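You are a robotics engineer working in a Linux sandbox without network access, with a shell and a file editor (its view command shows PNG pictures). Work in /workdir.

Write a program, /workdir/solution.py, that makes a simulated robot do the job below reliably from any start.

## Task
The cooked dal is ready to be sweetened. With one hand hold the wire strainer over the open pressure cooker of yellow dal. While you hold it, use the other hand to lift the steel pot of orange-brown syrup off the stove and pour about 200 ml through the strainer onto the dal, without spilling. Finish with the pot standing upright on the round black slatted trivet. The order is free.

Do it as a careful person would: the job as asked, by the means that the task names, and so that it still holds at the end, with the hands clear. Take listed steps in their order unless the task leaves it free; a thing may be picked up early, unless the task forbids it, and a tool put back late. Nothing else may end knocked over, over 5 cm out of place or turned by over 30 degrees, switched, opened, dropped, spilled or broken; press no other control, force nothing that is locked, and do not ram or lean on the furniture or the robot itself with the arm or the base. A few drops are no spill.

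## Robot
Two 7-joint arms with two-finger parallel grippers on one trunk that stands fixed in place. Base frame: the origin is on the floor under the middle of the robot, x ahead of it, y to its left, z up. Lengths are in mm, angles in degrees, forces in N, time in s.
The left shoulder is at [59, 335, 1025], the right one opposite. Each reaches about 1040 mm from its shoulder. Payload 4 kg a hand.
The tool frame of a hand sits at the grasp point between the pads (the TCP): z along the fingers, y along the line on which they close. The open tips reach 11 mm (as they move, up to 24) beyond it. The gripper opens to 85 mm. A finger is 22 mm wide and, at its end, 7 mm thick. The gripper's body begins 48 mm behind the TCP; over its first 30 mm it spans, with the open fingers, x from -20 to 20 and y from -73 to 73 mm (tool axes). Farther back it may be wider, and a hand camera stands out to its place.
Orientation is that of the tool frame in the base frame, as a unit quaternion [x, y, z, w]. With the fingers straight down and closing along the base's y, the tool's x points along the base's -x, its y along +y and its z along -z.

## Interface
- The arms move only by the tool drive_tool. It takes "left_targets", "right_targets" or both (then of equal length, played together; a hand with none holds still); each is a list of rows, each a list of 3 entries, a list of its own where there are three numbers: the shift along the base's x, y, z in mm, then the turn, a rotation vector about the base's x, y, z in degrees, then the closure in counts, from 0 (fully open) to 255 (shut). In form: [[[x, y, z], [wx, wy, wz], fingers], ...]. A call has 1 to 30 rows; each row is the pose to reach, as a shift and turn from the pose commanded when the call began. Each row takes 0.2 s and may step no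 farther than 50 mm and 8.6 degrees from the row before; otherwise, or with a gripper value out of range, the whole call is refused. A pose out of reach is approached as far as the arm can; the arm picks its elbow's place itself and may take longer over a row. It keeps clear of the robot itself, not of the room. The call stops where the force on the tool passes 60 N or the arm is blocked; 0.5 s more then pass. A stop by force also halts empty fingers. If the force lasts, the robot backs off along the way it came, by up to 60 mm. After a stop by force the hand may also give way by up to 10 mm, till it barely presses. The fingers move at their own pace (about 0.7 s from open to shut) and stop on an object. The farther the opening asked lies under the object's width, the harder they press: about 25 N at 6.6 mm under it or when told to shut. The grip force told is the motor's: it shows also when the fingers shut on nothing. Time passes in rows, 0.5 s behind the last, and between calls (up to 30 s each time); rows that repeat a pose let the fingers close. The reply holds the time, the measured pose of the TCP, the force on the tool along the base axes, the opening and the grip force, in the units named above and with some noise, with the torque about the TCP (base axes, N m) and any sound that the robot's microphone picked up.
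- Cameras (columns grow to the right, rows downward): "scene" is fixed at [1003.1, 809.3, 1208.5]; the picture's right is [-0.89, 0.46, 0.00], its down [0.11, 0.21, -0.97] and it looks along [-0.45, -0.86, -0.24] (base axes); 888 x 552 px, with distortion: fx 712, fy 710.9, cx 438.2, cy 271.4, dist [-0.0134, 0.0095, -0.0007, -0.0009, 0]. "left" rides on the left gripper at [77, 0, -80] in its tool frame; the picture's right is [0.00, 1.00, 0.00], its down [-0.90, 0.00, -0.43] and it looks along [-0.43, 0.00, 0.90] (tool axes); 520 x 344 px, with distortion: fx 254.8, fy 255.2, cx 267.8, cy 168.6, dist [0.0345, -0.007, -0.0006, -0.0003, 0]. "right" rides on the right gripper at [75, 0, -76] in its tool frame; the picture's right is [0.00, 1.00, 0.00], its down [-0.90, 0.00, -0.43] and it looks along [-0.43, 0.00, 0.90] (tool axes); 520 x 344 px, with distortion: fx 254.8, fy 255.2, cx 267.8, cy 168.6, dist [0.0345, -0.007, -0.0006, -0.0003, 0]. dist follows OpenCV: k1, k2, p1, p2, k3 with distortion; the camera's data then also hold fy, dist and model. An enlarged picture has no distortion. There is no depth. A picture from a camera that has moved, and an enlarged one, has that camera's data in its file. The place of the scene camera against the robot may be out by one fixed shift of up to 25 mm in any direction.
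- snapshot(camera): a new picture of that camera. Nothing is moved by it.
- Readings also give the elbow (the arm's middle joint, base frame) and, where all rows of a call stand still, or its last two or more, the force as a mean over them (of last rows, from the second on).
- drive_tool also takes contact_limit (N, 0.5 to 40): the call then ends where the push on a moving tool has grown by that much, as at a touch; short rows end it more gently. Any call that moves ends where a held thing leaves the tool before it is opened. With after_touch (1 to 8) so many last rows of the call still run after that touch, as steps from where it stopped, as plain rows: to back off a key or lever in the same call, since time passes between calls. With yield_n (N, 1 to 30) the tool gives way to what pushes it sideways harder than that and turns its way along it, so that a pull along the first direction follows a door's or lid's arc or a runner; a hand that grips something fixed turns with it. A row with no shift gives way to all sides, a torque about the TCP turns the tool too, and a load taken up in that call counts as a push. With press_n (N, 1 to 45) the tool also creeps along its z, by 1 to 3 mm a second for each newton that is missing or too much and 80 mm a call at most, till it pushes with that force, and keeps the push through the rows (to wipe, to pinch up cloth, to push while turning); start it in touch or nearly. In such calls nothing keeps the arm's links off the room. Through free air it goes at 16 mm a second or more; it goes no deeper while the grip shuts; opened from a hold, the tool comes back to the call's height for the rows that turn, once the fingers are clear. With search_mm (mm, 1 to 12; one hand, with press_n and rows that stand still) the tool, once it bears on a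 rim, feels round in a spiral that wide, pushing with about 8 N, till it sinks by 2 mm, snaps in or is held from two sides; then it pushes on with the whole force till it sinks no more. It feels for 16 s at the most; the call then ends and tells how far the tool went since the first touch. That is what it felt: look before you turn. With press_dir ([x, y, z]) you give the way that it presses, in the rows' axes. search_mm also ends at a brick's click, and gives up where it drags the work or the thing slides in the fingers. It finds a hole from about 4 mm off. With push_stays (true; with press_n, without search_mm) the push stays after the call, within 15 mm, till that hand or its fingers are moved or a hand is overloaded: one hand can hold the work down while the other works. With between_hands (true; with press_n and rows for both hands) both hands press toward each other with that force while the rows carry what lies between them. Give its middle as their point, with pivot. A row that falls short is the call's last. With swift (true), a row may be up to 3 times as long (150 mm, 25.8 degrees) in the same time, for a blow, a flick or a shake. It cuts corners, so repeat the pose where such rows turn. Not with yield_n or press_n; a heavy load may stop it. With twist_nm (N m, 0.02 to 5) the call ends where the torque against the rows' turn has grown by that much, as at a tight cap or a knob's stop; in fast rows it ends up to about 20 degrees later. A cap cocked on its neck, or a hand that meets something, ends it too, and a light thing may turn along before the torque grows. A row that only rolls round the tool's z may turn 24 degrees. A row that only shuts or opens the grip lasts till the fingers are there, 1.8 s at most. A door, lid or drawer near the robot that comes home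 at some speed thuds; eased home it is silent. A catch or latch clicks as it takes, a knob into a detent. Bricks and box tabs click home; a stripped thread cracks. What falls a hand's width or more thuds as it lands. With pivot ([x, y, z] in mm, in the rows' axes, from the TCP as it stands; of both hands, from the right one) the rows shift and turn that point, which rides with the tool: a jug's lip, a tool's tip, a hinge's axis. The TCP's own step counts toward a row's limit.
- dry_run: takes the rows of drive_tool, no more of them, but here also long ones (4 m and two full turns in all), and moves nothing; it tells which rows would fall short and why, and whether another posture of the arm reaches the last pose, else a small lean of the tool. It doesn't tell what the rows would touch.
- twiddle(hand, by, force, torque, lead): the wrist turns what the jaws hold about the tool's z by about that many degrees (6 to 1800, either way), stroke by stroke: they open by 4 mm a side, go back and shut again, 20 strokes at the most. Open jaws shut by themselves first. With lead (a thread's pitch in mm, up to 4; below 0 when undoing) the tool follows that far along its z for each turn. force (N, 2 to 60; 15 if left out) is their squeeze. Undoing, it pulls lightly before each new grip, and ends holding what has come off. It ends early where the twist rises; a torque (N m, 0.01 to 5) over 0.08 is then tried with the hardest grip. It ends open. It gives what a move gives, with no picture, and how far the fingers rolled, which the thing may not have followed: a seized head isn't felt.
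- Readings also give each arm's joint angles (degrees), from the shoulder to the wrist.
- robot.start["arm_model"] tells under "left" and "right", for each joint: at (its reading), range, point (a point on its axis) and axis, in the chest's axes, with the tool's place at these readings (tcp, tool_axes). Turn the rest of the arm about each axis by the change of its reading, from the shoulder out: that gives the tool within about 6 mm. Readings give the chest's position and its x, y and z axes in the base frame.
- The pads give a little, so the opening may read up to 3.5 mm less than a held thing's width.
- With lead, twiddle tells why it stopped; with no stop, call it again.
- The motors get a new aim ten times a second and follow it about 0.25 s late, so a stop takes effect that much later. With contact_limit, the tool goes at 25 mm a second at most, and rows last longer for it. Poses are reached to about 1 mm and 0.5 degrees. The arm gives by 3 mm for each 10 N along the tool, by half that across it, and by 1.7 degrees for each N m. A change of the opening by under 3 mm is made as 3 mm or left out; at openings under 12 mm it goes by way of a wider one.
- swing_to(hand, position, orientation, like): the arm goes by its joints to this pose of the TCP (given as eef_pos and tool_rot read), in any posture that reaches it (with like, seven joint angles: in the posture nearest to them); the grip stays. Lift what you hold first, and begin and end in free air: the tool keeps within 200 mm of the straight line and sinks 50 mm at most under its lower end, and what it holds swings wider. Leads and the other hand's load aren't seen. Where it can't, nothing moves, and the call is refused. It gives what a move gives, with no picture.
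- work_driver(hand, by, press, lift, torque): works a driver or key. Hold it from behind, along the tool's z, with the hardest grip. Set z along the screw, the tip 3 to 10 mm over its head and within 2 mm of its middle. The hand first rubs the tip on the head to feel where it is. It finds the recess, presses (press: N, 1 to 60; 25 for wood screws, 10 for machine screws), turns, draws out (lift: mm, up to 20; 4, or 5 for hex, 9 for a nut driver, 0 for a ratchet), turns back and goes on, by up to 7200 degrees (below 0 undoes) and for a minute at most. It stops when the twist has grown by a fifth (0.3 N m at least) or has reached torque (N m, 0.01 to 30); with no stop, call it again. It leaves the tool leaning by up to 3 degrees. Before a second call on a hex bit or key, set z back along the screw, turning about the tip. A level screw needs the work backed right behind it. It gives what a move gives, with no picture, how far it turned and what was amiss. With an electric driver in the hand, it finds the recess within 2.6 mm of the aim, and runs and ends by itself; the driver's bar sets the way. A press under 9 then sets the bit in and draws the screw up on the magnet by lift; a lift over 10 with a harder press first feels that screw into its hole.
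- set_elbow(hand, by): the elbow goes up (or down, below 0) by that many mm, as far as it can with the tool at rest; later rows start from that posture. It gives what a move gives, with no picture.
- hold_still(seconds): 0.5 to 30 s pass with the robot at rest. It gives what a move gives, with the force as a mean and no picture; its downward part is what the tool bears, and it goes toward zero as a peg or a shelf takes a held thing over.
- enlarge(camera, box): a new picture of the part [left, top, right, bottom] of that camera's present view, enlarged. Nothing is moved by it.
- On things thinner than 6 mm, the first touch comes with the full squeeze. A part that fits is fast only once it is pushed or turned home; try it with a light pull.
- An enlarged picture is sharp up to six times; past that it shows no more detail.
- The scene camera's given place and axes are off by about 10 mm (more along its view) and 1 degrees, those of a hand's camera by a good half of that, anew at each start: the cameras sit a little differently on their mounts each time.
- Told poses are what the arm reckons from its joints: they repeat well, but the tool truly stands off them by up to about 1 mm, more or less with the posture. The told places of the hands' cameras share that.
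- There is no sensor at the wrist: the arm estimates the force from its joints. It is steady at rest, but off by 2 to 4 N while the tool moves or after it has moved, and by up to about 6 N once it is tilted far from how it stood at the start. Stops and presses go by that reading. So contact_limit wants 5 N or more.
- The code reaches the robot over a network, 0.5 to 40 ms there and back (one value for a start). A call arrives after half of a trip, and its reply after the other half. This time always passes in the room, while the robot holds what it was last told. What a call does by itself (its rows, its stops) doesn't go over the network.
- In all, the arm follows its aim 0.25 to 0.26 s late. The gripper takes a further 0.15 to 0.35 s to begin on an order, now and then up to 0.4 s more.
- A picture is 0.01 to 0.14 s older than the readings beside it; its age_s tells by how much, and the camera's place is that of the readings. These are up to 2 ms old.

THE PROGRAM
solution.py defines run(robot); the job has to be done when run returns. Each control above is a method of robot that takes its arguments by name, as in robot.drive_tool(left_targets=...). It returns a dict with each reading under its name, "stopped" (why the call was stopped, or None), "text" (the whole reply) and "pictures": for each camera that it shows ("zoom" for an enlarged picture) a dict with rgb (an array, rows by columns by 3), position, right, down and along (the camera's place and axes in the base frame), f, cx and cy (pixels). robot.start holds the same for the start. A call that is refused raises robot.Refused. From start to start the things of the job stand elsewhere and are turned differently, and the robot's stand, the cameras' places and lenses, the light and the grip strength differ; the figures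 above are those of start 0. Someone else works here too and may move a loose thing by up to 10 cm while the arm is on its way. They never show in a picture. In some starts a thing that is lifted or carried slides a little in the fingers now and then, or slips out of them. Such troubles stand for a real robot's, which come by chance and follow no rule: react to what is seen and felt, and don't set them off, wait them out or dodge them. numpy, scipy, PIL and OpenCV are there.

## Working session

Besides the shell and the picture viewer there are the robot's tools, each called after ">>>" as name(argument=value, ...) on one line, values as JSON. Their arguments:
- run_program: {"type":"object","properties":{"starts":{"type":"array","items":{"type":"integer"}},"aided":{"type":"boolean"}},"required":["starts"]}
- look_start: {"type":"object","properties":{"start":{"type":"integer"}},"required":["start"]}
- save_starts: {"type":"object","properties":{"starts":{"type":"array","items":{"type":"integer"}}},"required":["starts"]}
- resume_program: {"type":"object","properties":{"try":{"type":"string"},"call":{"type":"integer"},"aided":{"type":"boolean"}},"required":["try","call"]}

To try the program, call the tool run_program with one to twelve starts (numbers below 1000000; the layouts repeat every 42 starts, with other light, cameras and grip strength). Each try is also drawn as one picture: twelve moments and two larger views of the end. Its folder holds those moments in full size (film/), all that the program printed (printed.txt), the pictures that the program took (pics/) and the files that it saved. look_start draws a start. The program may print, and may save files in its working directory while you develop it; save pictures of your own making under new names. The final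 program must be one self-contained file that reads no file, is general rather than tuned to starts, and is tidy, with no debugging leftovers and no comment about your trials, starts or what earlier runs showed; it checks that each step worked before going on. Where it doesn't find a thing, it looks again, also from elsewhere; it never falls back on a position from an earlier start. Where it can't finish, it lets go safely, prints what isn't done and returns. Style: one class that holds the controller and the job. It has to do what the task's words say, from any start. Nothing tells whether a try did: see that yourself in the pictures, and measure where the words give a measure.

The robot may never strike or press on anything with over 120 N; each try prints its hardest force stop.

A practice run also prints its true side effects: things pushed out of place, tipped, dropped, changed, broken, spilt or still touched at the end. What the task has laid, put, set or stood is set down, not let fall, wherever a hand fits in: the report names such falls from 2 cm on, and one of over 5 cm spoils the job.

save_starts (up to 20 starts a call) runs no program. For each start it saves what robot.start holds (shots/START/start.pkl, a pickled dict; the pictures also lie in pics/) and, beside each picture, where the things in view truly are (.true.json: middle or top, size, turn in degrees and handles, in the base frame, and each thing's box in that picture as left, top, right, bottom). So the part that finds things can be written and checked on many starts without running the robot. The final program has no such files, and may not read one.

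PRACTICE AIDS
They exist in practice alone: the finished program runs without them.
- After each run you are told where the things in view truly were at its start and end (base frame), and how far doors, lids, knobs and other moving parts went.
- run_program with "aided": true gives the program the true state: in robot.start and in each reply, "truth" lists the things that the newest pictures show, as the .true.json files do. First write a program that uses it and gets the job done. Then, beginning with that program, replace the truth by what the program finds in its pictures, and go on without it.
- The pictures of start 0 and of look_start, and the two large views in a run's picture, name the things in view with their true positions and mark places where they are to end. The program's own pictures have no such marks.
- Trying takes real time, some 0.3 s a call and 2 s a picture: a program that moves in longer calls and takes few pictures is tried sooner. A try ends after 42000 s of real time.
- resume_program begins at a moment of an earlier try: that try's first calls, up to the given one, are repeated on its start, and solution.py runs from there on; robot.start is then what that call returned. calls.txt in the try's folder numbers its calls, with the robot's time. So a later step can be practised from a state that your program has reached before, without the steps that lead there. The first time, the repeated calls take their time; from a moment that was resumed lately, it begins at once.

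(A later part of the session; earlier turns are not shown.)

```bash
cd /workdir; wc -l dev/head.py dev/job.py; cat dev/job.py
```

```text
  483 dev/head.py
  897 dev/job.py
 1380 total
class Job:
    """Drives the robot through the job. A step that goes wrong raises RuntimeError."""

    def __init__(self, robot):
        self.robot, self.readings = robot, robot.start
        self.closure = {"left": OPEN, "right": OPEN}
        self.arm, self.mount = {}, {}
        for hand in self.closure:
            model, camera = robot.start["arm_model"][hand], robot.start["pictures"][hand]
            joints = np.array(model["point"])
            self.arm[hand] = SimpleNamespace(
                shoulder=joints[1] + robot.start["chest position"], upper=norm(joints[3] - joints[1]),
                fore=norm(joints[5] - joints[3]), hand=norm(model["tcp"] - joints[5]),
                sense=-np.sign(np.dot(model["axis"][6], model["tool_axes"][2])))
            axes = np.column_stack([camera["right"], camera["down"], camera["along"]])
            self.mount[hand] = inv(self.tool(hand)) @ rigid(camera["position"], axes)
        self.hand_of = {"strainer": "left", "trivet": "left", "pot": "right", "cooker": "right"}
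        self.worktop = USUAL_WORKTOP
        self.place = {}  # where each thing was last seen standing
        self.held = {}  # the pose in its tool's frame of each thing in a hand
        self.grip = {}  # how each thing was last taken
        self.disturbed = set()  # things that have to be found anew before they are taken
        self.strainer_home = self.burner = self.plan = None
        self.full_ml = self.left_ml = 0.0
        self.pours = 0
        self.gauged = self.strainer_at_home = True
        self.pot_on_trivet = False
        self.cocked = {"left": False, "right": False}

    # The arms

    def tool(self, hand):
        turn = Rotation.from_quat(self.readings[f"{hand}_tool_rot"])
        return rigid(self.readings[f"{hand}_eef_pos"], turn.as_matrix())

    def has_pot(self, hand):
        return "pot" in self.held and self.hand_of["pot"] == hand

    def may_lean(self, hand):
        return not (self.has_pot(hand) or self.cocked[hand])

    def is_clamped(self, name):
        return name in self.held and self.grip[name].ajar == OPEN

    def droop(self, name):
        """The angle by which a clamped thing hangs down."""
        return CLAMP_DROOP * (self.opening(name) - self.grip[name].width) if self.is_clamped(name) else 0.0

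    def pot_is_on_burner(self):
        return self.place["pot"][2, 3] > self.burner[2] - 30

    def outreach(self, hand, tool):
        """The way from the shoulder to the wrist."""
        return backed(tool, self.arm[hand].hand)[:3, 3] - self.arm[hand].shoulder

    def elbow(self, hand, tool):
        """The highest place that the elbow can have."""
        arm, out = self.arm[hand], self.outreach(hand, tool)
        along = np.clip((arm.upper ** 2 - arm.fore ** 2 + out @ out) / (2 * norm(out)), -arm.upper, arm.upper)
        upward = unit(np.cross(np.cross(out, UP), out))
        return arm.shoulder + along * unit(out) + np.sqrt(arm.upper ** 2 - along ** 2) * upward

    def forearm(self, hand, tool):
        return self.arm[hand].shoulder + self.outreach(hand, tool) - self.elbow(hand, tool)

    def bend(self, hand, tool):
        return angle_between(self.forearm(hand, tool), tool[:3, 2])

    def twist(self, hand, tool):
        """Roughly the last joint's angle for a hand that points downward."""
        return wrap(camera_bearing(tool) - bearing(self.outreach(hand, tool)))

    def ease(self, hand, tool, downward=True):
        """How far a pose is from the arm's limits and from a straight wrist, roughly in mm."""
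        out, bend = self.outreach(hand, tool), self.bend(hand, tool)
        twist = abs(self.twist(hand, tool)) if downward else 0.0
        return min(715 - norm(out), norm(out[:2]) - 260, 3 * (bend - 12), 3 * (112 - bend), 3 * (160 - twist))

    def within_reach(self, hand, tool, near=300.0, far=690.0):
        """The pose shifted level, if need be, so that the wrist is neither too near nor too far."""
        out = self.outreach(hand, tool)
        flat = out * (1, 1, 0)
        wanted = np.clip(norm(flat), near, np.sqrt(max(far ** 2 - out[2] ** 2, near ** 2)))
        return shifted(tool, unit(flat) * wanted - flat)

    def unbent(self, hand, tool, most=EASY_BEND):
        """The pose with the fingers swung toward the forearm's line if the wrist would bend too far."""
        excess = max(self.bend(hand, tool) - most, 0) if self.may_lean(hand) else 0
        axis = unit(np.cross(tool[:3, 2], self.forearm(hand, tool)) + 1e-9)
        return rigid(tool[:3, 3], rotation(0.7 * excess * axis) @ tool[:3, :3])

    def limb(self, hand, tool):
        """Spheres that cover a hand and its forearm."""
        elbow, forearm = self.elbow(hand, tool), self.forearm(hand, tool)
        return np.vstack([placed(tool, HAND), *([*(elbow + t * forearm), 55] for t in (0, 0.25, 0.5, 0.75))])

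    def cooker_gap(self, spheres):
        points, cooker = spheres[:, :3], self.place["cooker"]
        gaps = [drum_gap(points, cooker[:3, 3], COOKER_RADIUS), box_gap(apply(inv(cooker), points), *COOKER_HANDLES)]
        return np.min(np.min(gaps, axis=0) - spheres[:, 3])

    def room_gap(self, spheres):
        """The least gap between spheres and the cooker, the stove or the worktop."""
        gaps = np.minimum(spheres[:, 2] - self.worktop, box_gap(spheres[:, :3], *(self.burner + STOVE_BOX)))
        return min(np.min(gaps - spheres[:, 3]), self.cooker_gap(spheres))

    def hand_gap(self, tool):
        """The same for a hand without its fingertips."""
        return self.room_gap(placed(tool, np.vstack([HAND[1:], KNUCKLES])))

    def path_to(self, hand, goal):
        """Closely spaced poses to the goal; the hand turns the way round that its last joint allows."""
        start = self.tool(hand)
        ends = [self.outreach(hand, pose) for pose in (start, goal)]
        yaw = wrap(camera_bearing(goal) - camera_bearing(start))
        twist = self.arm[hand].sense * self.readings[f"{hand}_joint angles"][6]
        twist += yaw - wrap(bearing(ends[1]) - bearing(ends[0]))
        if abs(twist) > 190 and self.may_lean(hand):
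            yaw -= 360 * np.sign(twist)
        rest = turn_between(start, frame(yaw=-yaw) @ goal)
        near, far = min(280, *map(norm, np.array(ends)[:, :2])), max(690, *map(norm, ends))
        most = max(EASY_BEND, self.bend(hand, start), self.bend(hand, goal))
        line = [rigid((start + t * (goal - start))[:3, 3], rotation(t * yaw * UP) @ rotation(t * rest) @ start[:3, :3])
                for t in np.linspace(0, 1, 41)]
        return [self.within_reach(hand, self.unbent(hand, pose, most), near, far) for pose in line]

    def drive(self, hand, path, pace, touch=None):
        """Follows a path. Tells whether it was ended by the touch (N) that was asked for."""
        base, half = self.tool(hand), len(path) // 2
        rows = [[(pose - base)[:3, 3].tolist(), turn_between(base, pose).tolist(), self.closure[hand]]
                for pose in paced(path, pace)]
        if len(rows) > 30:
            return self.drive(hand, path[:half + 1], pace, touch) or self.drive(hand, path[half:], pace, touch)
        limit = {"contact_limit": touch} if touch else {}
        self.readings = self.robot.drive_tool(**{f"{hand}_targets": rows}, **limit)
        self.check_loads()
        if self.readings["stopped"] and not touch:
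            raise RuntimeError(f"the {hand} arm was {self.readings['stopped']}")
        return bool(self.readings["stopped"])

    def raise_elbow(self, hand, allowed):
        """Keeps the arm in the posture that the planning reckons with."""
        sag = self.elbow(hand, self.tool(hand))[2] - self.readings[f"{hand}_elbow"][2]
        if sag > allowed:
            self.readings = self.robot.set_elbow(hand=hand, by=float(sag + 15))

    def move(self, hand, goal, pace=BRISK, slack=5.0):
        for _ in range(3):
            self.drive(hand, self.path_to(hand, goal), pace)
            if distance(self.tool(hand), goal) < slack and norm(turn_between(self.tool(hand), goal)) < 0.4 * slack:
                return
            if self.may_lean(hand):
                self.raise_elbow(hand, 5.0)
        raise RuntimeError(f"the {hand} arm cannot get to {np.round(goal[:3, 3])}")

    def pass_by(self, hand, goal, pace=BRISK):
        """Moves to a way point, or as near to it as the arm can come."""
        if self.may_lean(hand):
            self.move(hand, self.within_reach(hand, self.unbent(hand, goal), 200.0, 712.0), pace, 30.0)
            self.raise_elbow(hand, 25.0)
        else:
            self.move(hand, self.within_reach(hand, goal, 240.0, 712.0), pace, 8.0)

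    def lift_to(self, hand, height, pace=BRISK):
        lift = height - self.tool(hand)[2, 3]
        if lift > 5:
            self.pass_by(hand, shifted(self.tool(hand), lift * UP), pace)

    def feel_toward(self, hand, goal, pace, force, slack):
        """Moves till the goal or a touch, twice if the touch comes early; tells whether it got near."""
        for _ in range(2):
            self.drive(hand, self.path_to(hand, goal), pace, force)
            if distance(self.tool(hand), goal) < slack:
                return True
        return False

    def set_fingers(self, hand, *closures):
        self.closure[hand] = closures[-1]
        rows = [[[0, 0, 0], [0, 0, 0], closure] for closure in closures]
        self.readings = self.robot.drive_tool(**{f"{hand}_targets": rows})

    def wait(self, seconds):
        self.readings = self.robot.hold_still(seconds=seconds)
        self.check_loads()

    def opening(self, name):
        return self.readings[f"{self.hand_of[name]}_gripper_width"]

    def check_loads(self):
        for name in list(self.held):
            if self.opening(name) < 6.0:
                self.place[name] = self.pose_of(name)
                del self.held[name]
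                raise RuntimeError(f"the {name} slipped out of the fingers")

    def parking(self, hand, twist):
        shoulder = self.arm[hand].shoulder
        side = 15 * np.sign(shoulder[1])
        return frame(shoulder * (1, 1, 0) + 400 * toward(side) + (self.worktop + 330) * UP, side + twist, roll=180)

    def swing_to(self, hand, goal, posture):
        self.readings = self.robot.swing_to(hand=hand, position=goal[:3, 3].tolist(), like=posture,
                                            orientation=Rotation.from_matrix(goal[:3, :3]).as_quat().tolist())
        if self.readings["stopped"]:
            raise RuntimeError(f"the {hand} arm was {self.readings['stopped']}")

    def cock_wrist(self):
        """Levels the parked right hand by bending its wrist back, the one way in which it can pour.

        For a pot that stands far away the elbow is set inward, which eases the shoulder's load.
        """
        shoulder = self.arm["right"].shoulder
        inward = np.interp(norm(self.place["pot"][:3, 3] - shoulder), (850, 940), (-15, 38))
        goal = rigid(shoulder * (1, 1, 0) + (720, 0, self.worktop + 340), clamp_grip().tool[:3, :3])
        self.swing_to("right", goal, [inward, 35, 1.4 * inward, 110, 0, -50, 90])
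        self.cocked["right"] = True

    def rise(self, hand):
        """Takes an empty hand straight up, over everything on the worktop, opens it and unwinds the arm."""
        if self.closure[hand] == SHUT:
            self.set_fingers(hand, LOOSE)
            self.pass_by(hand, backed(self.tool(hand), STAND_OFF), GENTLE)
        self.lift_to(hand, self.worktop + 290)
        if self.closure[hand] != OPEN:
            self.set_fingers(hand, OPEN)
        parking, tool, angles = self.parking(hand, 0), self.tool(hand), self.readings[f"{hand}_joint angles"]
        if self.cocked[hand]:
            self.pass_by(hand, rigid(parking[:3, 3] + 270 * tool[:3, 2] * (1, 1, 0), tool[:3, :3]))
        if min(angles[1], angles[5]) < 0 or abs(angles[2]) > 90:
            self.swing_to(hand, parking, [-15, 12, 0, 77, 0, 90, 0])
        self.cocked[hand] = False

    def stand_back(self, hand):
        """Takes a hand, with what it holds, out of the other's way."""
        if self.has_pot(hand):
            aside = self.plan.staging if self.is_clamped("pot") else frame(self.burner, self.heading_of("pot"))
            self.carry_over("pot", aside, self.burner[2] + POT_LIFT)
        elif hand == "left" and "strainer" in self.held:
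            self.carry_strainer_over(frame(self.arm[hand].shoulder + (440, 0, 0), 90))
        else:
            self.rise(hand)
            self.travel(hand, self.parking(hand, np.clip(self.twist(hand, self.tool(hand)), -90, 90)))

    def travel(self, hand, goal, pace=BRISK):
        """Moves to a way point unless the hand is there already."""
        if distance(self.tool(hand), goal) > 6 or norm(turn_between(self.tool(hand), goal)) > 2:
            self.pass_by(hand, goal, pace)

    def carrying(self, name, pose):
        """The tool for carrying a thing at a pose. A clamp that is weak or has given way is tilted back."""
        if not self.is_clamped(name):
            return self.tool_for(name, pose)
        grip = self.grip[name].tool
        wanted = np.interp(self.readings["right_grasp_force"], (22, 26), (10, 0)) + max(self.droop(name), 0)
        tilt = np.clip(108 - self.bend("right", pose @ grip), 0, wanted)
        return dipped(pose, backed(grip, self.arm["right"].hand)[:3, 3], -tilt) @ grip

    def carry_over(self, name, pose, height):
        """Lifts a thing to a height and carries it to above a pose."""
        hand, here = self.hand_of[name], self.pose_of(name)
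        lifted = self.carrying(name, frame((*here[:2, 3], height), self.heading_of(name)))
        if (lifted @ self.held[name])[2, 3] > here[2, 3] + 8:
            self.pass_by(hand, lifted, CARRY)
        self.travel(hand, self.carrying(name, shifted(pose, (height - pose[2, 3]) * UP)), CARRY)

    def carry_strainer_over(self, pose):
        self.carry_over("strainer", pose, self.ring_place(0)[2] + STRAINER_LIFT)

    # Looking

    def look(self, hand, at=None, radius=None):
        """A picture from a hand; with a place and a radius, an enlarged one of that part."""
        if at is None:
            return make_view(self.robot.snapshot(camera=hand)["pictures"][hand], self.tool(hand))
        whole = make_view(self.robot.start["pictures"][hand], self.tool(hand))
        camera, size = whole.tool @ self.mount[hand], np.array(whole.grey.shape[::-1])
        pixels = project(whole, camera, at + arc(radius)[:, :3])
        half = size * min(np.max(np.ptp(pixels, axis=0) / size), 1.0) / 2
        middle = np.clip((pixels.min(axis=0) + pixels.max(axis=0)) / 2, half, size - half)
        box = [int(value) for value in (*(middle - half), *(middle + half))]
        return make_view(self.robot.enlarge(camera=hand, box=box)["pictures"]["zoom"], whole.tool)

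    def vantage(self, hand, target, side, dip, away, roll, pan=0.0):
        """A tool pose from which the camera has the target in view, above the fingers."""
< truncated lines 289-575 >
...ers(hand, grip.near, (grip.ajar + 2 * grip.near) // 3, grip.ajar, grip.ajar)
        self.pass_by(hand, backed(self.tool(hand), STAND_OFF), GENTLE)

    def lower_onto(self, name, pose, press):
        """Lowers a thing till it stands at a pose. One that touches too soon may have slid, and is measured again."""
        hand = self.hand_of[name]
        self.move(hand, self.tool_for(name, shifted(pose, 12 * UP)), GENTLE)
        for slack in (8, 14):
            if self.feel_toward(hand, self.tool_for(name, shifted(pose, -press * UP)), CREEP, 7, press + slack):
                return
            self.sits_well(name)
        raise RuntimeError(f"something is in the way of the {name}")

    # The steps of the job

    def survey(self):
        self.stand_back("left")
        self.search("right", "cooker", "pot")
        self.gauge()
        self.full_ml, self.burner = self.left_ml, self.place["pot"][:3, 3]
        self.find("cooker")
        self.stand_back("right")
        self.search("left", "strainer", "trivet")
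        self.calibrate("strainer")
        self.worktop = self.place["strainer"][2, 3] - STRAINER_HEIGHT
        self.find("trivet")
        self.strainer_home = self.place["strainer"]

    def find_anew(self, name):
        """Finds a thing again, with the other hand out of the way, if it may have been moved."""
        if name in self.disturbed:
            self.stand_back(OTHER[self.hand_of[name]])
            self.find(name)
            if name == "strainer" or self.pot_is_on_burner():
                self.calibrate(name)

    def draw_strainer_clear(self):
        """Draws the strainer toward its old place with the shut fingers in its basket."""
        ring = self.place["strainer"][:3, 3]
        way, outward = (self.strainer_home[:3, 3] - ring) * (1, 1, 0), bearing(ring - self.arm["left"].shoulder)
        tool = max((frame(ring, outward + twist, roll=180) for twist in range(-90, 91, 15)), key=self.hand_gap)
        self.disturbed.add("strainer")
        self.closure["left"] = LOOSE
        self.pass_by("left", shifted(tool, 200 * UP))
        self.move("left", shifted(tool, 45 * UP), CARRY, 12.0)
        if self.feel_toward("left", tool, GENTLE, 9, 5):
            self.feel_toward("left", shifted(tool, way + 35 * unit(way)), GENTLE, 12, 5)

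    def take_strainer(self):
        self.find_anew("strainer")
        self.rise("left")
        astray = distance(self.place["strainer"], self.strainer_home) > 20
        if astray and self.hand_gap(self.grip_for_strainer()[0]) < -6:
            self.draw_strainer_clear()
            raise RuntimeError("the strainer lay where the hand has no room")
        self.take("strainer", self.grip_for_strainer)
        self.strainer_at_home = False
        self.lift_off("strainer", 25 * UP)

    def rest_strainer(self):
        """Sets down a strainer that hangs in the fingers, drawing it along so that it comes level."""
        self.held["strainer"] = inv(self.grip["strainer"].tool)
        self.carry_strainer_over(self.strainer_home)
        home = self.tool_for("strainer", self.strainer_home)
        self.pass_by("left", shifted(home, 90 * UP - 60 * self.strainer_home[:3, 0]), CARRY)
        self.feel_toward("left", home, GENTLE, 12, 5)
        self.let_go("strainer")

    def require_strainer(self):
        if not self.sits_well("strainer"):
            self.rest_strainer()
            raise RuntimeError("the strainer has turned in the fingers")

    def clamp_pot(self):
        self.find_anew("pot")
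        if not self.pot_is_on_burner():
            raise RuntimeError("the pot is off the burner, so no finger fits under it")
        self.stand_back("right")
        self.cock_wrist()
        self.plan_pour()
        tool, grip = self.clamp_for_pot()
        ready = backed(tool, STAND_OFF)
        self.make_way(self.tool("right"), shifted(ready, 110 * UP), ready, tool, self.plan.staging @ grip.tool)
        self.require_strainer()
        self.take("pot", self.clamp_for_pot)
        self.lift_off("pot", 25 * UP, POT_LIFT * UP)

    def check_cooker(self):
        """Looks past the strainer whether the cooker is where it was last seen."""
        view, before = self.look("left"), self.place["cooker"]
        if not self.stands_still(view, "left", "cooker", 0.42):
            seen = detect(view, self.mount["left"], "cooker", before[:3, 3], 200)
            if seen is None:
                raise RuntimeError("cannot see the cooker under the strainer")
            if distance(seen, before) > 9:
                self.place["cooker"] = seen
                raise RuntimeError("the cooker is no longer where it was")

    def line_up(self):
        """Brings the strainer into the cooker's mouth, with the pot waiting beside it."""
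        self.plan_pour()
        self.make_way(self.tool("right"), self.tool_for("pot", self.plan.staging))
        self.stand_back("right")
        if not self.sits_well("pot"):
            self.return_pot()
            raise RuntimeError("the pot sits too loosely for pouring")
        self.require_strainer()
        self.pass_by("left", self.strainer_over_cooker(STRAINER_LIFT), CARRY)
        self.require_strainer()
        self.check_cooker()
        self.move("left", self.strainer_over_cooker(), CARRY)

    def check_seats(self):
        """Measures both grips, and brings the strainer back under the lip if it has slid."""
        for name in ("pot", "strainer"):
            if not self.sits_well(name):
                raise RuntimeError(f"the {name} has turned in the fingers")
        if norm(self.pose_of("strainer")[:3, 3] - self.plan.ring) > 8:
            self.move("left", self.strainer_over_cooker(), GENTLE)

    def tilt_pot(self, end, pace):
        start = tilt_of(self.pose_of("pot"))
        tilts = np.linspace(start, end, int(abs(end - start) / 2) + 2)[1:]
        path = [self.tool_for("pot", pouring_pose(self.plan.ring, self.plan.heading, tilt)) for tilt in tilts]
        self.drive("right", [self.tool("right")] + path, pace)

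    def pour(self):
        """Tilts the pot slowly till it can hold no more than is to stay in it, and lets that run off."""
        onset = tilt_for_volume(self.left_ml + 50)
        steepest = tilt_for_volume(self.full_ml - WANTED_ML - CLINGING_ML)
        self.check_seats()
        self.move("right", self.tool_for("pot", pouring_pose(self.plan.ring, self.plan.heading, 0)), CARRY)
        try:
            self.tilt_pot(onset, TIPPING)
            self.check_seats()
            self.gauged, self.pours = False, self.pours + 1
            self.tilt_pot(steepest - 3, POURING)
            self.sits_well("pot")
            self.tilt_pot(steepest, POURING)
            self.wait(RUN_OFF_S)
        finally:
            if "pot" in self.held:
                self.tilt_pot(0, TIPPING)
                self.wait(DRIP_S)
                self.stand_back("right")

    def lay_strainer(self):
        self.sits_well("strainer")
        self.carry_strainer_over(self.strainer_home)
        self.require_strainer()
        self.pass_by("left", self.tool_for("strainer", shifted(self.strainer_rest(), 40 * UP)), CARRY)
        self.require_strainer()
        self.lower_onto("strainer", self.strainer_rest(), 0)
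        self.let_go("strainer")

    def return_strainer(self):
        """Lays the strainer where it was first seen, and takes it up again if it does not lie as it did."""
        self.stand_back("right")
        if "strainer" in self.held:
            self.lay_strainer()
        self.find("strainer")
        off = inv(self.strainer_home) @ self.place["strainer"]
        if norm(off[:3, 3]) > 30 or tilt_of(off) > 8 or abs(bearing(off[:3, 0])) > 15:
            self.take_strainer()
            raise RuntimeError("the strainer did not lie as before")
        self.strainer_at_home = True

    def return_pot(self):
        """Stands the pot on the burner again."""
        hand = self.hand_of["pot"]
        self.stand_back(OTHER[hand])
        self.sits_well("pot")
        self.place["pot"] = frame(self.burner + 12 * unit((self.arm[hand].shoulder - self.burner) * (1, 1, 0)))
        heading = bearing(self.clamp_for_pot()[0][:3, 2]) if self.is_clamped("pot") else self.heading_of("pot")
        spot = frame(self.place["pot"][:3, 3], heading)
        self.carry_over("pot", spot, self.burner[2] + POT_LIFT)
        self.raise_elbow(hand, 2.0)
        self.sits_well("pot")
        if self.droop("pot") > FIRM:
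            self.rest_pot(spot @ self.grip["pot"].tool)
        else:
            self.lower_onto("pot", spot, 5)
        self.let_go("pot")
        self.place["pot"] = spot
        self.rise(hand)

    def pinch_pot(self):
        """Takes the pot by its rim with the hand that has less far to reach, here and at the trivet."""
        self.find_anew("pot")
        ends = np.array([self.place[name][:2, 3] for name in ("pot", "trivet")])
        hand = min(self.arm, key=lambda hand: norm(ends - self.arm[hand].shoulder[:2], axis=1).max())
        self.hand_of["pot"] = hand
        self.stand_back(OTHER[hand])
        self.rise(hand)
        self.take("pot", lambda: self.rim_for_pot(hand))
        inward = toward(bearing(-self.outreach(hand, self.tool(hand))))
        self.lift_off("pot", 14 * UP, 26 * UP + 15 * inward)

    def watch_trivet(self, spot):
        """Aims the free hand's camera at the trivet, from a side that the pot and its arm leave free."""
        carrier, centre = self.hand_of["pot"], self.place["trivet"][:3, 3]
        hand, down = OTHER[carrier], self.tool_for("pot", spot)
        way = self.way_of(carrier, self.held["pot"], self.tool(carrier), shifted(down, 170 * UP), down)
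        sense = np.sign(self.arm[carrier].shoulder[1])

        def merit(tool):
            eye = (tool @ self.mount[hand])[:3, 3]
            sight = np.array([[*(centre + t * (eye - centre)), 30] for t in np.linspace(0.2, 1, 9)])
            return min(spheres_gap(self.limb(hand, tool), way) - 50, spheres_gap(sight, self.limb(carrier, down)),
                       self.ease(hand, tool) + 15, 40)

        outward = bearing(centre - self.arm[hand].shoulder)
        tools = [self.vantage(hand, centre, sense * side - outward, dip, away, 0)
                 for (dip, away), side in product(((44, 480), (35, 600), (28, 700)), (70, 85, 55, 100))]
        self.rise(hand)
        self.pass_by(hand, max(tools, key=merit))

    def trivet_in_place(self, least):
        """Whether the watching camera shows the trivet where it was last seen."""
        hand = OTHER[self.hand_of["pot"]]
        return self.stands_still(self.look(hand, self.place["trivet"][:3, 3], 150), hand, "trivet", least)

    def follow_trivet(self):
        """Finds a trivet that has been moved, with the pot held out of the way."""
        self.stand_back(self.hand_of["pot"])
        self.hand_of["trivet"] = OTHER[self.hand_of["pot"]]
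        self.find("trivet")
        self.stand_back(self.hand_of["trivet"])

    def set_pot_down(self):
        hand = self.hand_of["pot"]
        spot = self.spot_on_trivet(hand, inv(self.held["pot"]))[0]
        self.watch_trivet(spot)
        if self.trivet_in_place(0.5):
            self.sits_well("pot")
            self.carry_over("pot", spot, self.burner[2] + 25)
            self.sits_well("pot")
            self.move(hand, self.tool_for("pot", shifted(spot, 45 * UP)), CARRY)
            self.sits_well("pot")
            if self.trivet_in_place(0.3):
                self.lower_onto("pot", spot, 7)
                self.let_go("pot")
                self.rise(hand)
                return
        self.follow_trivet()
        raise RuntimeError("the trivet is no longer where it was")

    def check_pot_on_trivet(self):
        """Looks whether the pot stands level over the trivet's middle and at the trivet's height."""
        hand, centre = OTHER[self.hand_of["pot"]], self.place["trivet"][:3, 3]
        view = self.look(hand, centre + 40 * UP, 150)
        pose, grade = refit(view, self.mount[hand], "pot", frame(self.place["pot"][:3, 3]), outline_of("pot"),
                            (8, 8, 8, 3, 3, 0), (14, 7, 3, 2))
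        off = pose[:3, 3] - centre - POT_HEIGHT * UP
        if grade < 0.5 or tilt_of(pose) > 5 or norm(off[:2]) > 35 or abs(off[2]) > 10:
            raise RuntimeError("the pot does not stand well on the trivet")
        self.pot_on_trivet = True

    def poured_ml(self):
        return self.full_ml - self.left_ml

    def sweeten(self):
        """Pours, and tops up if the level shows that too little has run."""
        if self.strainer_home is None:
            self.survey()
        while True:
            if not self.gauged:
                self.clear_hands()
                self.gauge()
            if self.poured_ml() > WANTED_ML - SHORT_ML or self.pours == POURS:
                return
            if "strainer" not in self.held:
                self.take_strainer()
            if "pot" not in self.held:
                self.clamp_pot()
            self.line_up()
            self.pour()

    def clear_hands(self):
        if not self.strainer_at_home:
            self.return_strainer()
        if self.is_clamped("pot"):
            self.return_pot()

    def put_away(self):
        if "strainer" in self.held:
            self.put_down("strainer")
        if self.is_clamped("pot"):
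            self.return_pot()
        if "pot" not in self.held:
            self.pinch_pot()
        self.set_pot_down()
        self.check_pot_on_trivet()

    def put_down(self, name):
        """Lowers a thing onto whatever is under it, and lets go."""
        hand = self.hand_of[name]
        self.feel_toward(hand, shifted(self.tool(hand), (self.worktop - self.tool(hand)[2, 3]) * UP), GENTLE, 7, 1)
        self.let_go(name)
        self.rise(hand)

    def keep_trying(self, task, times):
        for _ in range(times):
            try:
                task()
                return True
            except (RuntimeError, self.robot.Refused) as trouble:
                print(f"Trouble: {trouble}.")
        return False

    def run(self):
        self.keep_trying(self.sweeten, TROUBLES)
        if self.strainer_home is not None:
            self.keep_trying(self.clear_hands, 2)
            self.keep_trying(self.put_away, TROUBLES)
        if "pot" in self.held:
            self.keep_trying(self.return_pot, 1)
        for name in list(self.held):
            self.keep_trying(lambda: self.put_down(name), 1)
        for hand in self.arm:
            self.keep_trying(lambda: self.rise(hand), 1)
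        print(f"Poured about {self.poured_ml():.0f} ml." if self.gauged else "The amount poured is not measured.")
        undone = {"pouring the syrup": self.gauged and self.poured_ml() <= WANTED_ML - SHORT_ML,
                  "putting the strainer back": not self.strainer_at_home,
                  "standing the pot on the trivet": not self.pot_on_trivet}
        for step in filter(undone.get, undone):
            print(f"Not done: {step}.")
```

```bash
cd /workdir; sed -n 286,580p dev/job.py
```

```text
        on_sight = frame(yaw=pan, pitch=10) @ frame(yaw=-90, roll=-90) @ inv(self.mount[hand])
        for _ in range(5):
            tool = sight @ on_sight
            position = sight[:3, 3] + (self.within_reach(hand, tool, near=330.0) - tool)[:3, 3]
            sight = rigid(position, swing(sight[:3, 0], target - position) @ sight[:3, :3])
        return self.within_reach(hand, sight @ on_sight, near=330.0)

    def search(self, hand, *names):
        """Looks over the worktop from one place after another till the things are found."""
        side, missing = np.sign(self.arm[hand].shoulder[1]), set(names)
        lookouts = [(560, 230, 0), (880, 0, 180), (540, 0, 0), (540, 450, 0), (520, -200, 0), (800, 300, 100)]
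        if hand == "left":
            lookouts.append(lookouts.pop(1))
        self.rise(hand)
        for x, y, height in lookouts:
            target = np.array([x, side * y, self.worktop + height])
            self.pass_by(hand, self.vantage(hand, target, 0, 50 if height else 80, 520 - height, 0))
            view = self.look(hand)
            for name in sorted(missing):
                around = target * (1, 1, 0) + (self.worktop + THINGS[name].height) * UP
                pose = detect(view, self.mount[hand], name, around, 420)
                if pose is not None:
                    self.place[name] = pose
                    missing.remove(name)
            if not missing:
                return
        raise RuntimeError(f"cannot find the {' or the '.join(sorted(missing))}")

    def middle_of(self, name):
        return apply(self.place[name], (58 if name in ("strainer", "cooker") else 0, 0, 0))

    def find(self, name):
        """Takes a close look at a thing where it was last seen, and searches for it if it is gone."""
        hand = self.hand_of[name]
        self.rise(hand)
        for _ in range(2):
            around = self.middle_of(name)
            on_stove = name == "pot" and around[0] > self.burner[0] + STOVE_BOX[0, 0]
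            around[2] = self.worktop + (POT_HEIGHT if name == "pot" and not on_stove else THINGS[name].height)
            self.pass_by(hand, self.vantage(hand, around, 0, 55 if on_stove else 80, 370, 0))
            pose = detect(self.look(hand), self.mount[hand], name, around, 200)
            if pose is not None:
                self.place[name] = pose
                return
            self.search(hand, name)
        raise RuntimeError(f"cannot get a good look at the {name}")

    def stands_still(self, view, hand, name, least):
        """Whether a thing is where it was last seen; if so, its place is refined."""
        rocking = 5 if tilt_of(self.place[name]) > 5 else 0
        spread = (6, 6, 1, rocking, 0, 2 if THINGS[name].turns else 0)
        pose, grade = refit(view, self.mount[hand], name, self.place[name], outline_of(name), spread, (9, 5, 3, 2))
        if grade < least or distance(pose, self.place[name]) > 9:
            return False
        self.place[name] = without_roll(pose)
        return True

    def calibrate(self, name):
        """Fits a camera's mount and a thing's pose to views from several sides, and returns the views."""
        hand, seen = self.hand_of[name], []
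        radius, sights = SIGHTS[name]
        for sight in sights:
            self.pass_by(hand, self.vantage(hand, self.middle_of(name), *sight))
            view = self.look(hand, self.middle_of(name), radius)
            pose = detect(view, self.mount[hand], name, self.place[name][:3, 3], 60)
            if pose is not None:
                seen.append((view, pose))
        if len(seen) >= 3:
            views, poses = zip(*sorted(seen, key=lambda pair: tilt_of(pair[1])))
            start = rigid(np.mean(poses, axis=0)[:3, 3], poses[len(poses) // 2][:3, :3])
            spread = (20, 20, 20, 0.3, 0.3 + tilt_of(poses[-1]) / 2, 5 if THINGS[name].turns else 0)
            pose, mount, share = fit(views, self.mount[hand], start, outline_of(name), spread,
                                     mount_spread=(4, 4, 10, 0.6, 0.6, 0.6), reaches=(22, 12, 6, 3, 2, 2))
            if share > 0.6:
                self.place[name], self.mount[hand] = pose, mount
                self.disturbed.discard(name)
                return views
        self.disturbed.add(name)
        raise RuntimeError(f"cannot measure where the {name} is")

    def gauge(self):
        """Measures where the pot stands and how much syrup it holds."""
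        views, mount = self.calibrate("pot"), self.mount[self.hand_of["pot"]]
        pots = [fit([view], mount, self.place["pot"], outline_of("pot"), (3, 3, 3, 0, 0, 0))[0] for view in views]
        level = syrup_level(views, mount, pots)
        if level is None:
            raise RuntimeError("cannot see the syrup's level")
        self.left_ml, self.gauged = volume_under(level, 0.0), True

    def pose_of(self, name):
        return self.tool(self.hand_of[name]) @ self.held[name]

    def heading_of(self, name):
        return bearing(self.pose_of(name)[:3, 0])

    def tool_for(self, name, pose):
        return pose @ inv(self.held[name])

    def sits_well(self, name):
        """Measures how a thing sits in the fingers now; tells whether that is much as it was taken."""
        hand, grip = self.hand_of[name], self.grip[name]
        view, pivot = self.look(hand), grip.tool[:3, 3]
        guesses = [dipped(self.pose_of(name), pivot, dip) for dip in (0, 4, -4, 8, -8, 12, -12, 16, -16, 21, -21)]
        outline, spread, least = outline_of(name), (6, 6, 6, 5, 5, 0), 0.45
        if name == "strainer":
            outline, spread, least = HANDLE, (1.5, 0.7, 1, 1.5, 10, 1), 0.6
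        elif self.is_clamped(name):
            guesses = [dipped(view.tool @ inv(grip.tool), pivot, self.droop(name))]
            spread, least = (6, 6, 2, 1, 3, 0), 0.2
        best = None
        for guess in guesses:
            pose, grade = refit(view, self.mount[hand], name, guess, outline, spread, (7, 3, 2), pivot)
            if grade > least:
                least, best = grade + 0.05, pose
            if grade > 0.82:
                break
        if best is None:
            return False
        self.held[name] = inv(view.tool) @ best
        return distance(inv(self.held[name]), grip.tool) < 10 and self.tipping(name) < grip.play

    def tipping(self, name):
        """The angle by which a thing has tipped in the fingers since it was taken."""
        return angle_between(self.grip[name].tool[2, :3], self.held[name][:3, 2])

    # Planning

    def ring_place(self, offset):
        """A place for the strainer's ring over the cooker's mouth, off its middle toward the left arm."""
        cooker = self.place["cooker"][:3, 3]
        return cooker + offset * toward(bearing(self.arm["left"].shoulder - cooker)) + 27 * UP

    def plan_pour(self):
        """Where to hold the strainer and from which side to pour, with both arms at ease and apart."""
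        grip, options = clamp_grip().tool, []
        steepest = tilt_for_volume(self.full_ml - WANTED_ML - CLINGING_ML)
        for offset, heading in product((0, 15, 30), range(10, 101, 10)):
            ring = self.ring_place(offset)
            staging = frame((*(ring - (POT_RADIUS + 90) * toward(heading))[:2], self.burner[2] + POT_LIFT), heading)
            pots = [staging, pouring_pose(ring, heading, 0), pouring_pose(ring, heading, steepest)]
            right_ease = min(self.ease("right", pot @ grip, downward=False) for pot in pots)
            right = np.vstack([[*self.limb("right", pot @ grip), *placed(pot, BODIES["pot"])] for pot in pots[1:]])
            for handle in range(max(heading - 40, 40), min(heading + 80, 130) + 1, 10):
                left = self.tool_for("strainer", frame(ring, handle))
                limb = self.limb("left", left)
                gap = min(spheres_gap(limb, right), self.cooker_gap(limb[1:]) + 10)
                margin = min(right_ease, self.ease("left", left), gap)
                score = min(margin, 25) + 0.1 * margin - 0.2 * offset - 0.05 * abs(heading - handle)
                options.append((score, SimpleNamespace(ring=ring, handle=handle, heading=heading, staging=staging)))
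        self.plan = max(options, key=lambda option: option[0])[1]

    def strainer_rest(self):
        """The strainer's old pose, with the handle raised as far as the hand needs it."""
        for pitch in range(0, -21, -2):
            pose = self.strainer_home @ frame(pitch=pitch)
            tool = self.tool_for("strainer", pose)
            if self.hand_gap(tool) > 2 and self.bend("left", tool) < 113:
                break
        return pose

    def strainer_over_cooker(self, lift=0.0):
        return self.tool_for("strainer", frame(self.plan.ring + lift * UP, self.plan.handle))

    def way_of(self, hand, seat, *tools):
        """Spheres that cover an arm and the pot in its hand on the way through some poses."""
        stops = [np.vstack([self.limb(hand, tool), placed(tool @ seat, BODIES["pot"])]) for tool in tools]
        return np.vstack([a + t * (b - a) for a, b in zip(stops, stops[1:]) for t in np.linspace(0, 1, 8)])

    def make_way(self, *tools):
        """Holds the strainer as near over the cooker as the way of the right arm and the pot allows."""
        way, over = self.way_of("right", inv(clamp_grip().tool), *tools), self.strainer_over_cooker(STRAINER_LIFT)
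        for aside in range(0, 701, 20):
            goal = self.within_reach("left", shifted(over, (0, aside, 0)), 280.0, 705.0)
            strainer = placed(goal @ self.held["strainer"], BODIES["strainer"])
            if spheres_gap(self.limb("left", goal), way) > 70 and spheres_gap(strainer, way) > 35:
                break
        self.lift_to("left", goal[2, 3], CARRY)
        self.travel("left", goal, CARRY)

    def clamp_for_pot(self):
        """The clamp that comes from the front, between the burner's prongs and clear of the cooker."""
        grip = clamp_grip()

        def margin(tool):
            return min(self.cooker_gap(placed(backed(tool, STAND_OFF), np.vstack([HAND, KNUCKLES]))), 20)

        tools = [frame(self.place["pot"][:3, 3], heading) @ grip.tool for heading in (6, 0, -6, 12, -12)]
        return max(tools, key=margin), grip

    def rim_for_pot(self, hand):
        """The firmest grip on the pot's rim that a hand can reach."""
        centre, options = self.place["pot"][:3, 3], []
        outward = bearing(centre - self.arm[hand].shoulder)
        for aside, slant in product((0, 25, -25, 50, -50, 75), RIM_SLANTS):
            grip = rim_grip(*slant)
            tool = frame(centre, outward + aside - bearing(-backed(grip.tool, self.arm[hand].hand)[:3, 3])) @ grip.tool
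            margin = min(self.ease(hand, tool), self.ease(hand, backed(tool, STAND_OFF)),
                         self.room_gap(placed(tool, HAND)), self.spot_on_trivet(hand, grip.tool)[1])
            options.append((margin, tool, grip))
            if margin > 12:
                break
        return max(options, key=lambda option: option[0])[1:]

    def grip_for_strainer(self):
        """The most upright grip that has room here and gives the arm enough reach at the cooker."""
        def merit(lean):
            grip = strainer_grip(lean).tool
            tools = [backed(self.place["strainer"] @ grip, by) for by in (0, STAND_OFF)]
            here = min(min(self.hand_gap(tool), self.ease("left", tool) + 25) for tool in tools)
            there = max(self.ease("left", frame(self.ring_place(15), handle) @ grip) for handle in range(60, 131, 10))
            return 10 * min(here, 10) + min(there, 35)

        grip = strainer_grip(max((0, 5, 10, 15, 20, 25, -5, -10, -15), key=merit))
        return self.place["strainer"] @ grip.tool, grip

    def spot_on_trivet(self, hand, grip):
        """The pot's pose on the trivet with its flange clear of the stove, and the hand's margin there."""
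        centre = self.place["trivet"][:3, 3] + POT_HEIGHT * UP
        flange = arc(POT_RADIUS, spacing=8.0)[:, :4] * (1, 1, 1, 0)
        spots = [centre + offset * toward(a) for offset in (0, 4, 8, 12, 16, 20) for a in range(0, 360, 30)]
        spot = max(spots, key=lambda s: min(self.room_gap(placed(frame(s), flange)), 8) - 0.1 * norm(s - centre))
        straight = bearing(spot - self.arm[hand].shoulder) - bearing(-backed(grip, self.arm[hand].hand)[:3, 3])

        def margin(aside):
            tool = frame(spot, straight + aside) @ grip
            gap = self.room_gap(placed(tool, HAND))
            return min(gap, self.ease(hand, tool), self.ease(hand, shifted(tool, 160 * UP)) + 30, 40)

        aside = max(range(-120, 121, 10), key=lambda aside: margin(aside) - 0.03 * abs(aside))
        return frame(spot, straight + aside), margin(aside)

    # Taking and leaving

    def take(self, name, grip_for):
        """Brings the open fingers round a thing, looking again on the way, and shuts them."""
        hand, least = self.hand_of[name], 0.6 if name == "strainer" else 0.45
        self.disturbed.add(name)
        goal, grip = grip_for()
        ready = backed(goal, STAND_OFF)
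        self.closure[hand] = grip.ajar
        self.pass_by(hand, shifted(ready, max(self.worktop + 290 - ready[2, 3], 20) * UP))
        self.move(hand, ready, CARRY, 12.0)
        if not self.stands_still(self.look(hand), hand, name, least):
            raise RuntimeError(f"the {name} is no longer where it was")
        goal, self.grip[name] = grip_for()
        self.move(hand, backed(goal, 45), GENTLE)
        if self.feel_toward(hand, goal, GENTLE, 9, 5) and self.stands_still(self.look(hand), hand, name, least):
            self.set_fingers(hand, (grip.ajar + 2 * grip.near) // 3, grip.near, SHUT, SHUT)
            if abs(self.opening(name) - grip.width) < 6:
                self.held[name] = inv(self.grip[name].tool)
                return
        self.let_go(name)
        raise RuntimeError(f"the {name} was not between the fingers")

    def lift_off(self, name, *shifts):
        """Lifts a thing clear; if it does not follow the fingers, it is set down again."""
        hand = self.hand_of[name]
        path = [shifted(self.tool(hand), by) for by in (0 * UP, *shifts)]
        for pose in path[1:]:
            if self.droop(name) < FIRM:
                self.drive(hand, [self.tool(hand), pose], LIFTING)
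        if self.droop(name) < FIRM and self.sits_well(name) and self.tipping(name) < FIRM:
            return
        if self.is_clamped(name):
            self.rest_pot(path[0])
        else:
            for pose in path[-2::-1]:
                self.feel_toward(hand, pose, LIFTING, 15, 3)
        self.held[name] = inv(self.grip[name].tool)
        self.let_go(name)
        raise RuntimeError(f"the {name} did not follow the fingers")

    def rest_pot(self, tool):
        """Stands a pot that droops in the clamp on its far edge, and lets it down on the open lower finger."""
        sag = CLAMP_SPAN * np.sin(np.radians(max(self.droop("pot"), 0)))
        self.move("right", shifted(tool, sag * UP), LIFTING, 8.0)
        self.set_fingers("right", OPEN, OPEN)
        self.drive("right", self.path_to("right", tool), CREEP)

    def let_go(self, name):
        hand, grip = self.hand_of[name], self.grip[name]
        if name in self.held:
            self.place[name] = self.pose_of(name)
            del self.held[name]
        if self.closure[hand] != grip.ajar:
            self.set_fingers(hand, grip.near, (grip.ajar + 2 * grip.near) // 3, grip.ajar, grip.ajar)
        self.pass_by(hand, backed(self.tool(hand), STAND_OFF), GENTLE)

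    def lower_onto(self, name, pose, press):
        """Lowers a thing till it stands at a pose. One that touches too soon may have slid, and is measured again."""
        hand = self.hand_of[name]
        self.move(hand, self.tool_for(name, shifted(pose, 12 * UP)), GENTLE)
        for slack in (8, 14):
            if self.feel_toward(hand, self.tool_for(name, shifted(pose, -press * UP)), CREEP, 7, press + slack):
                return
```

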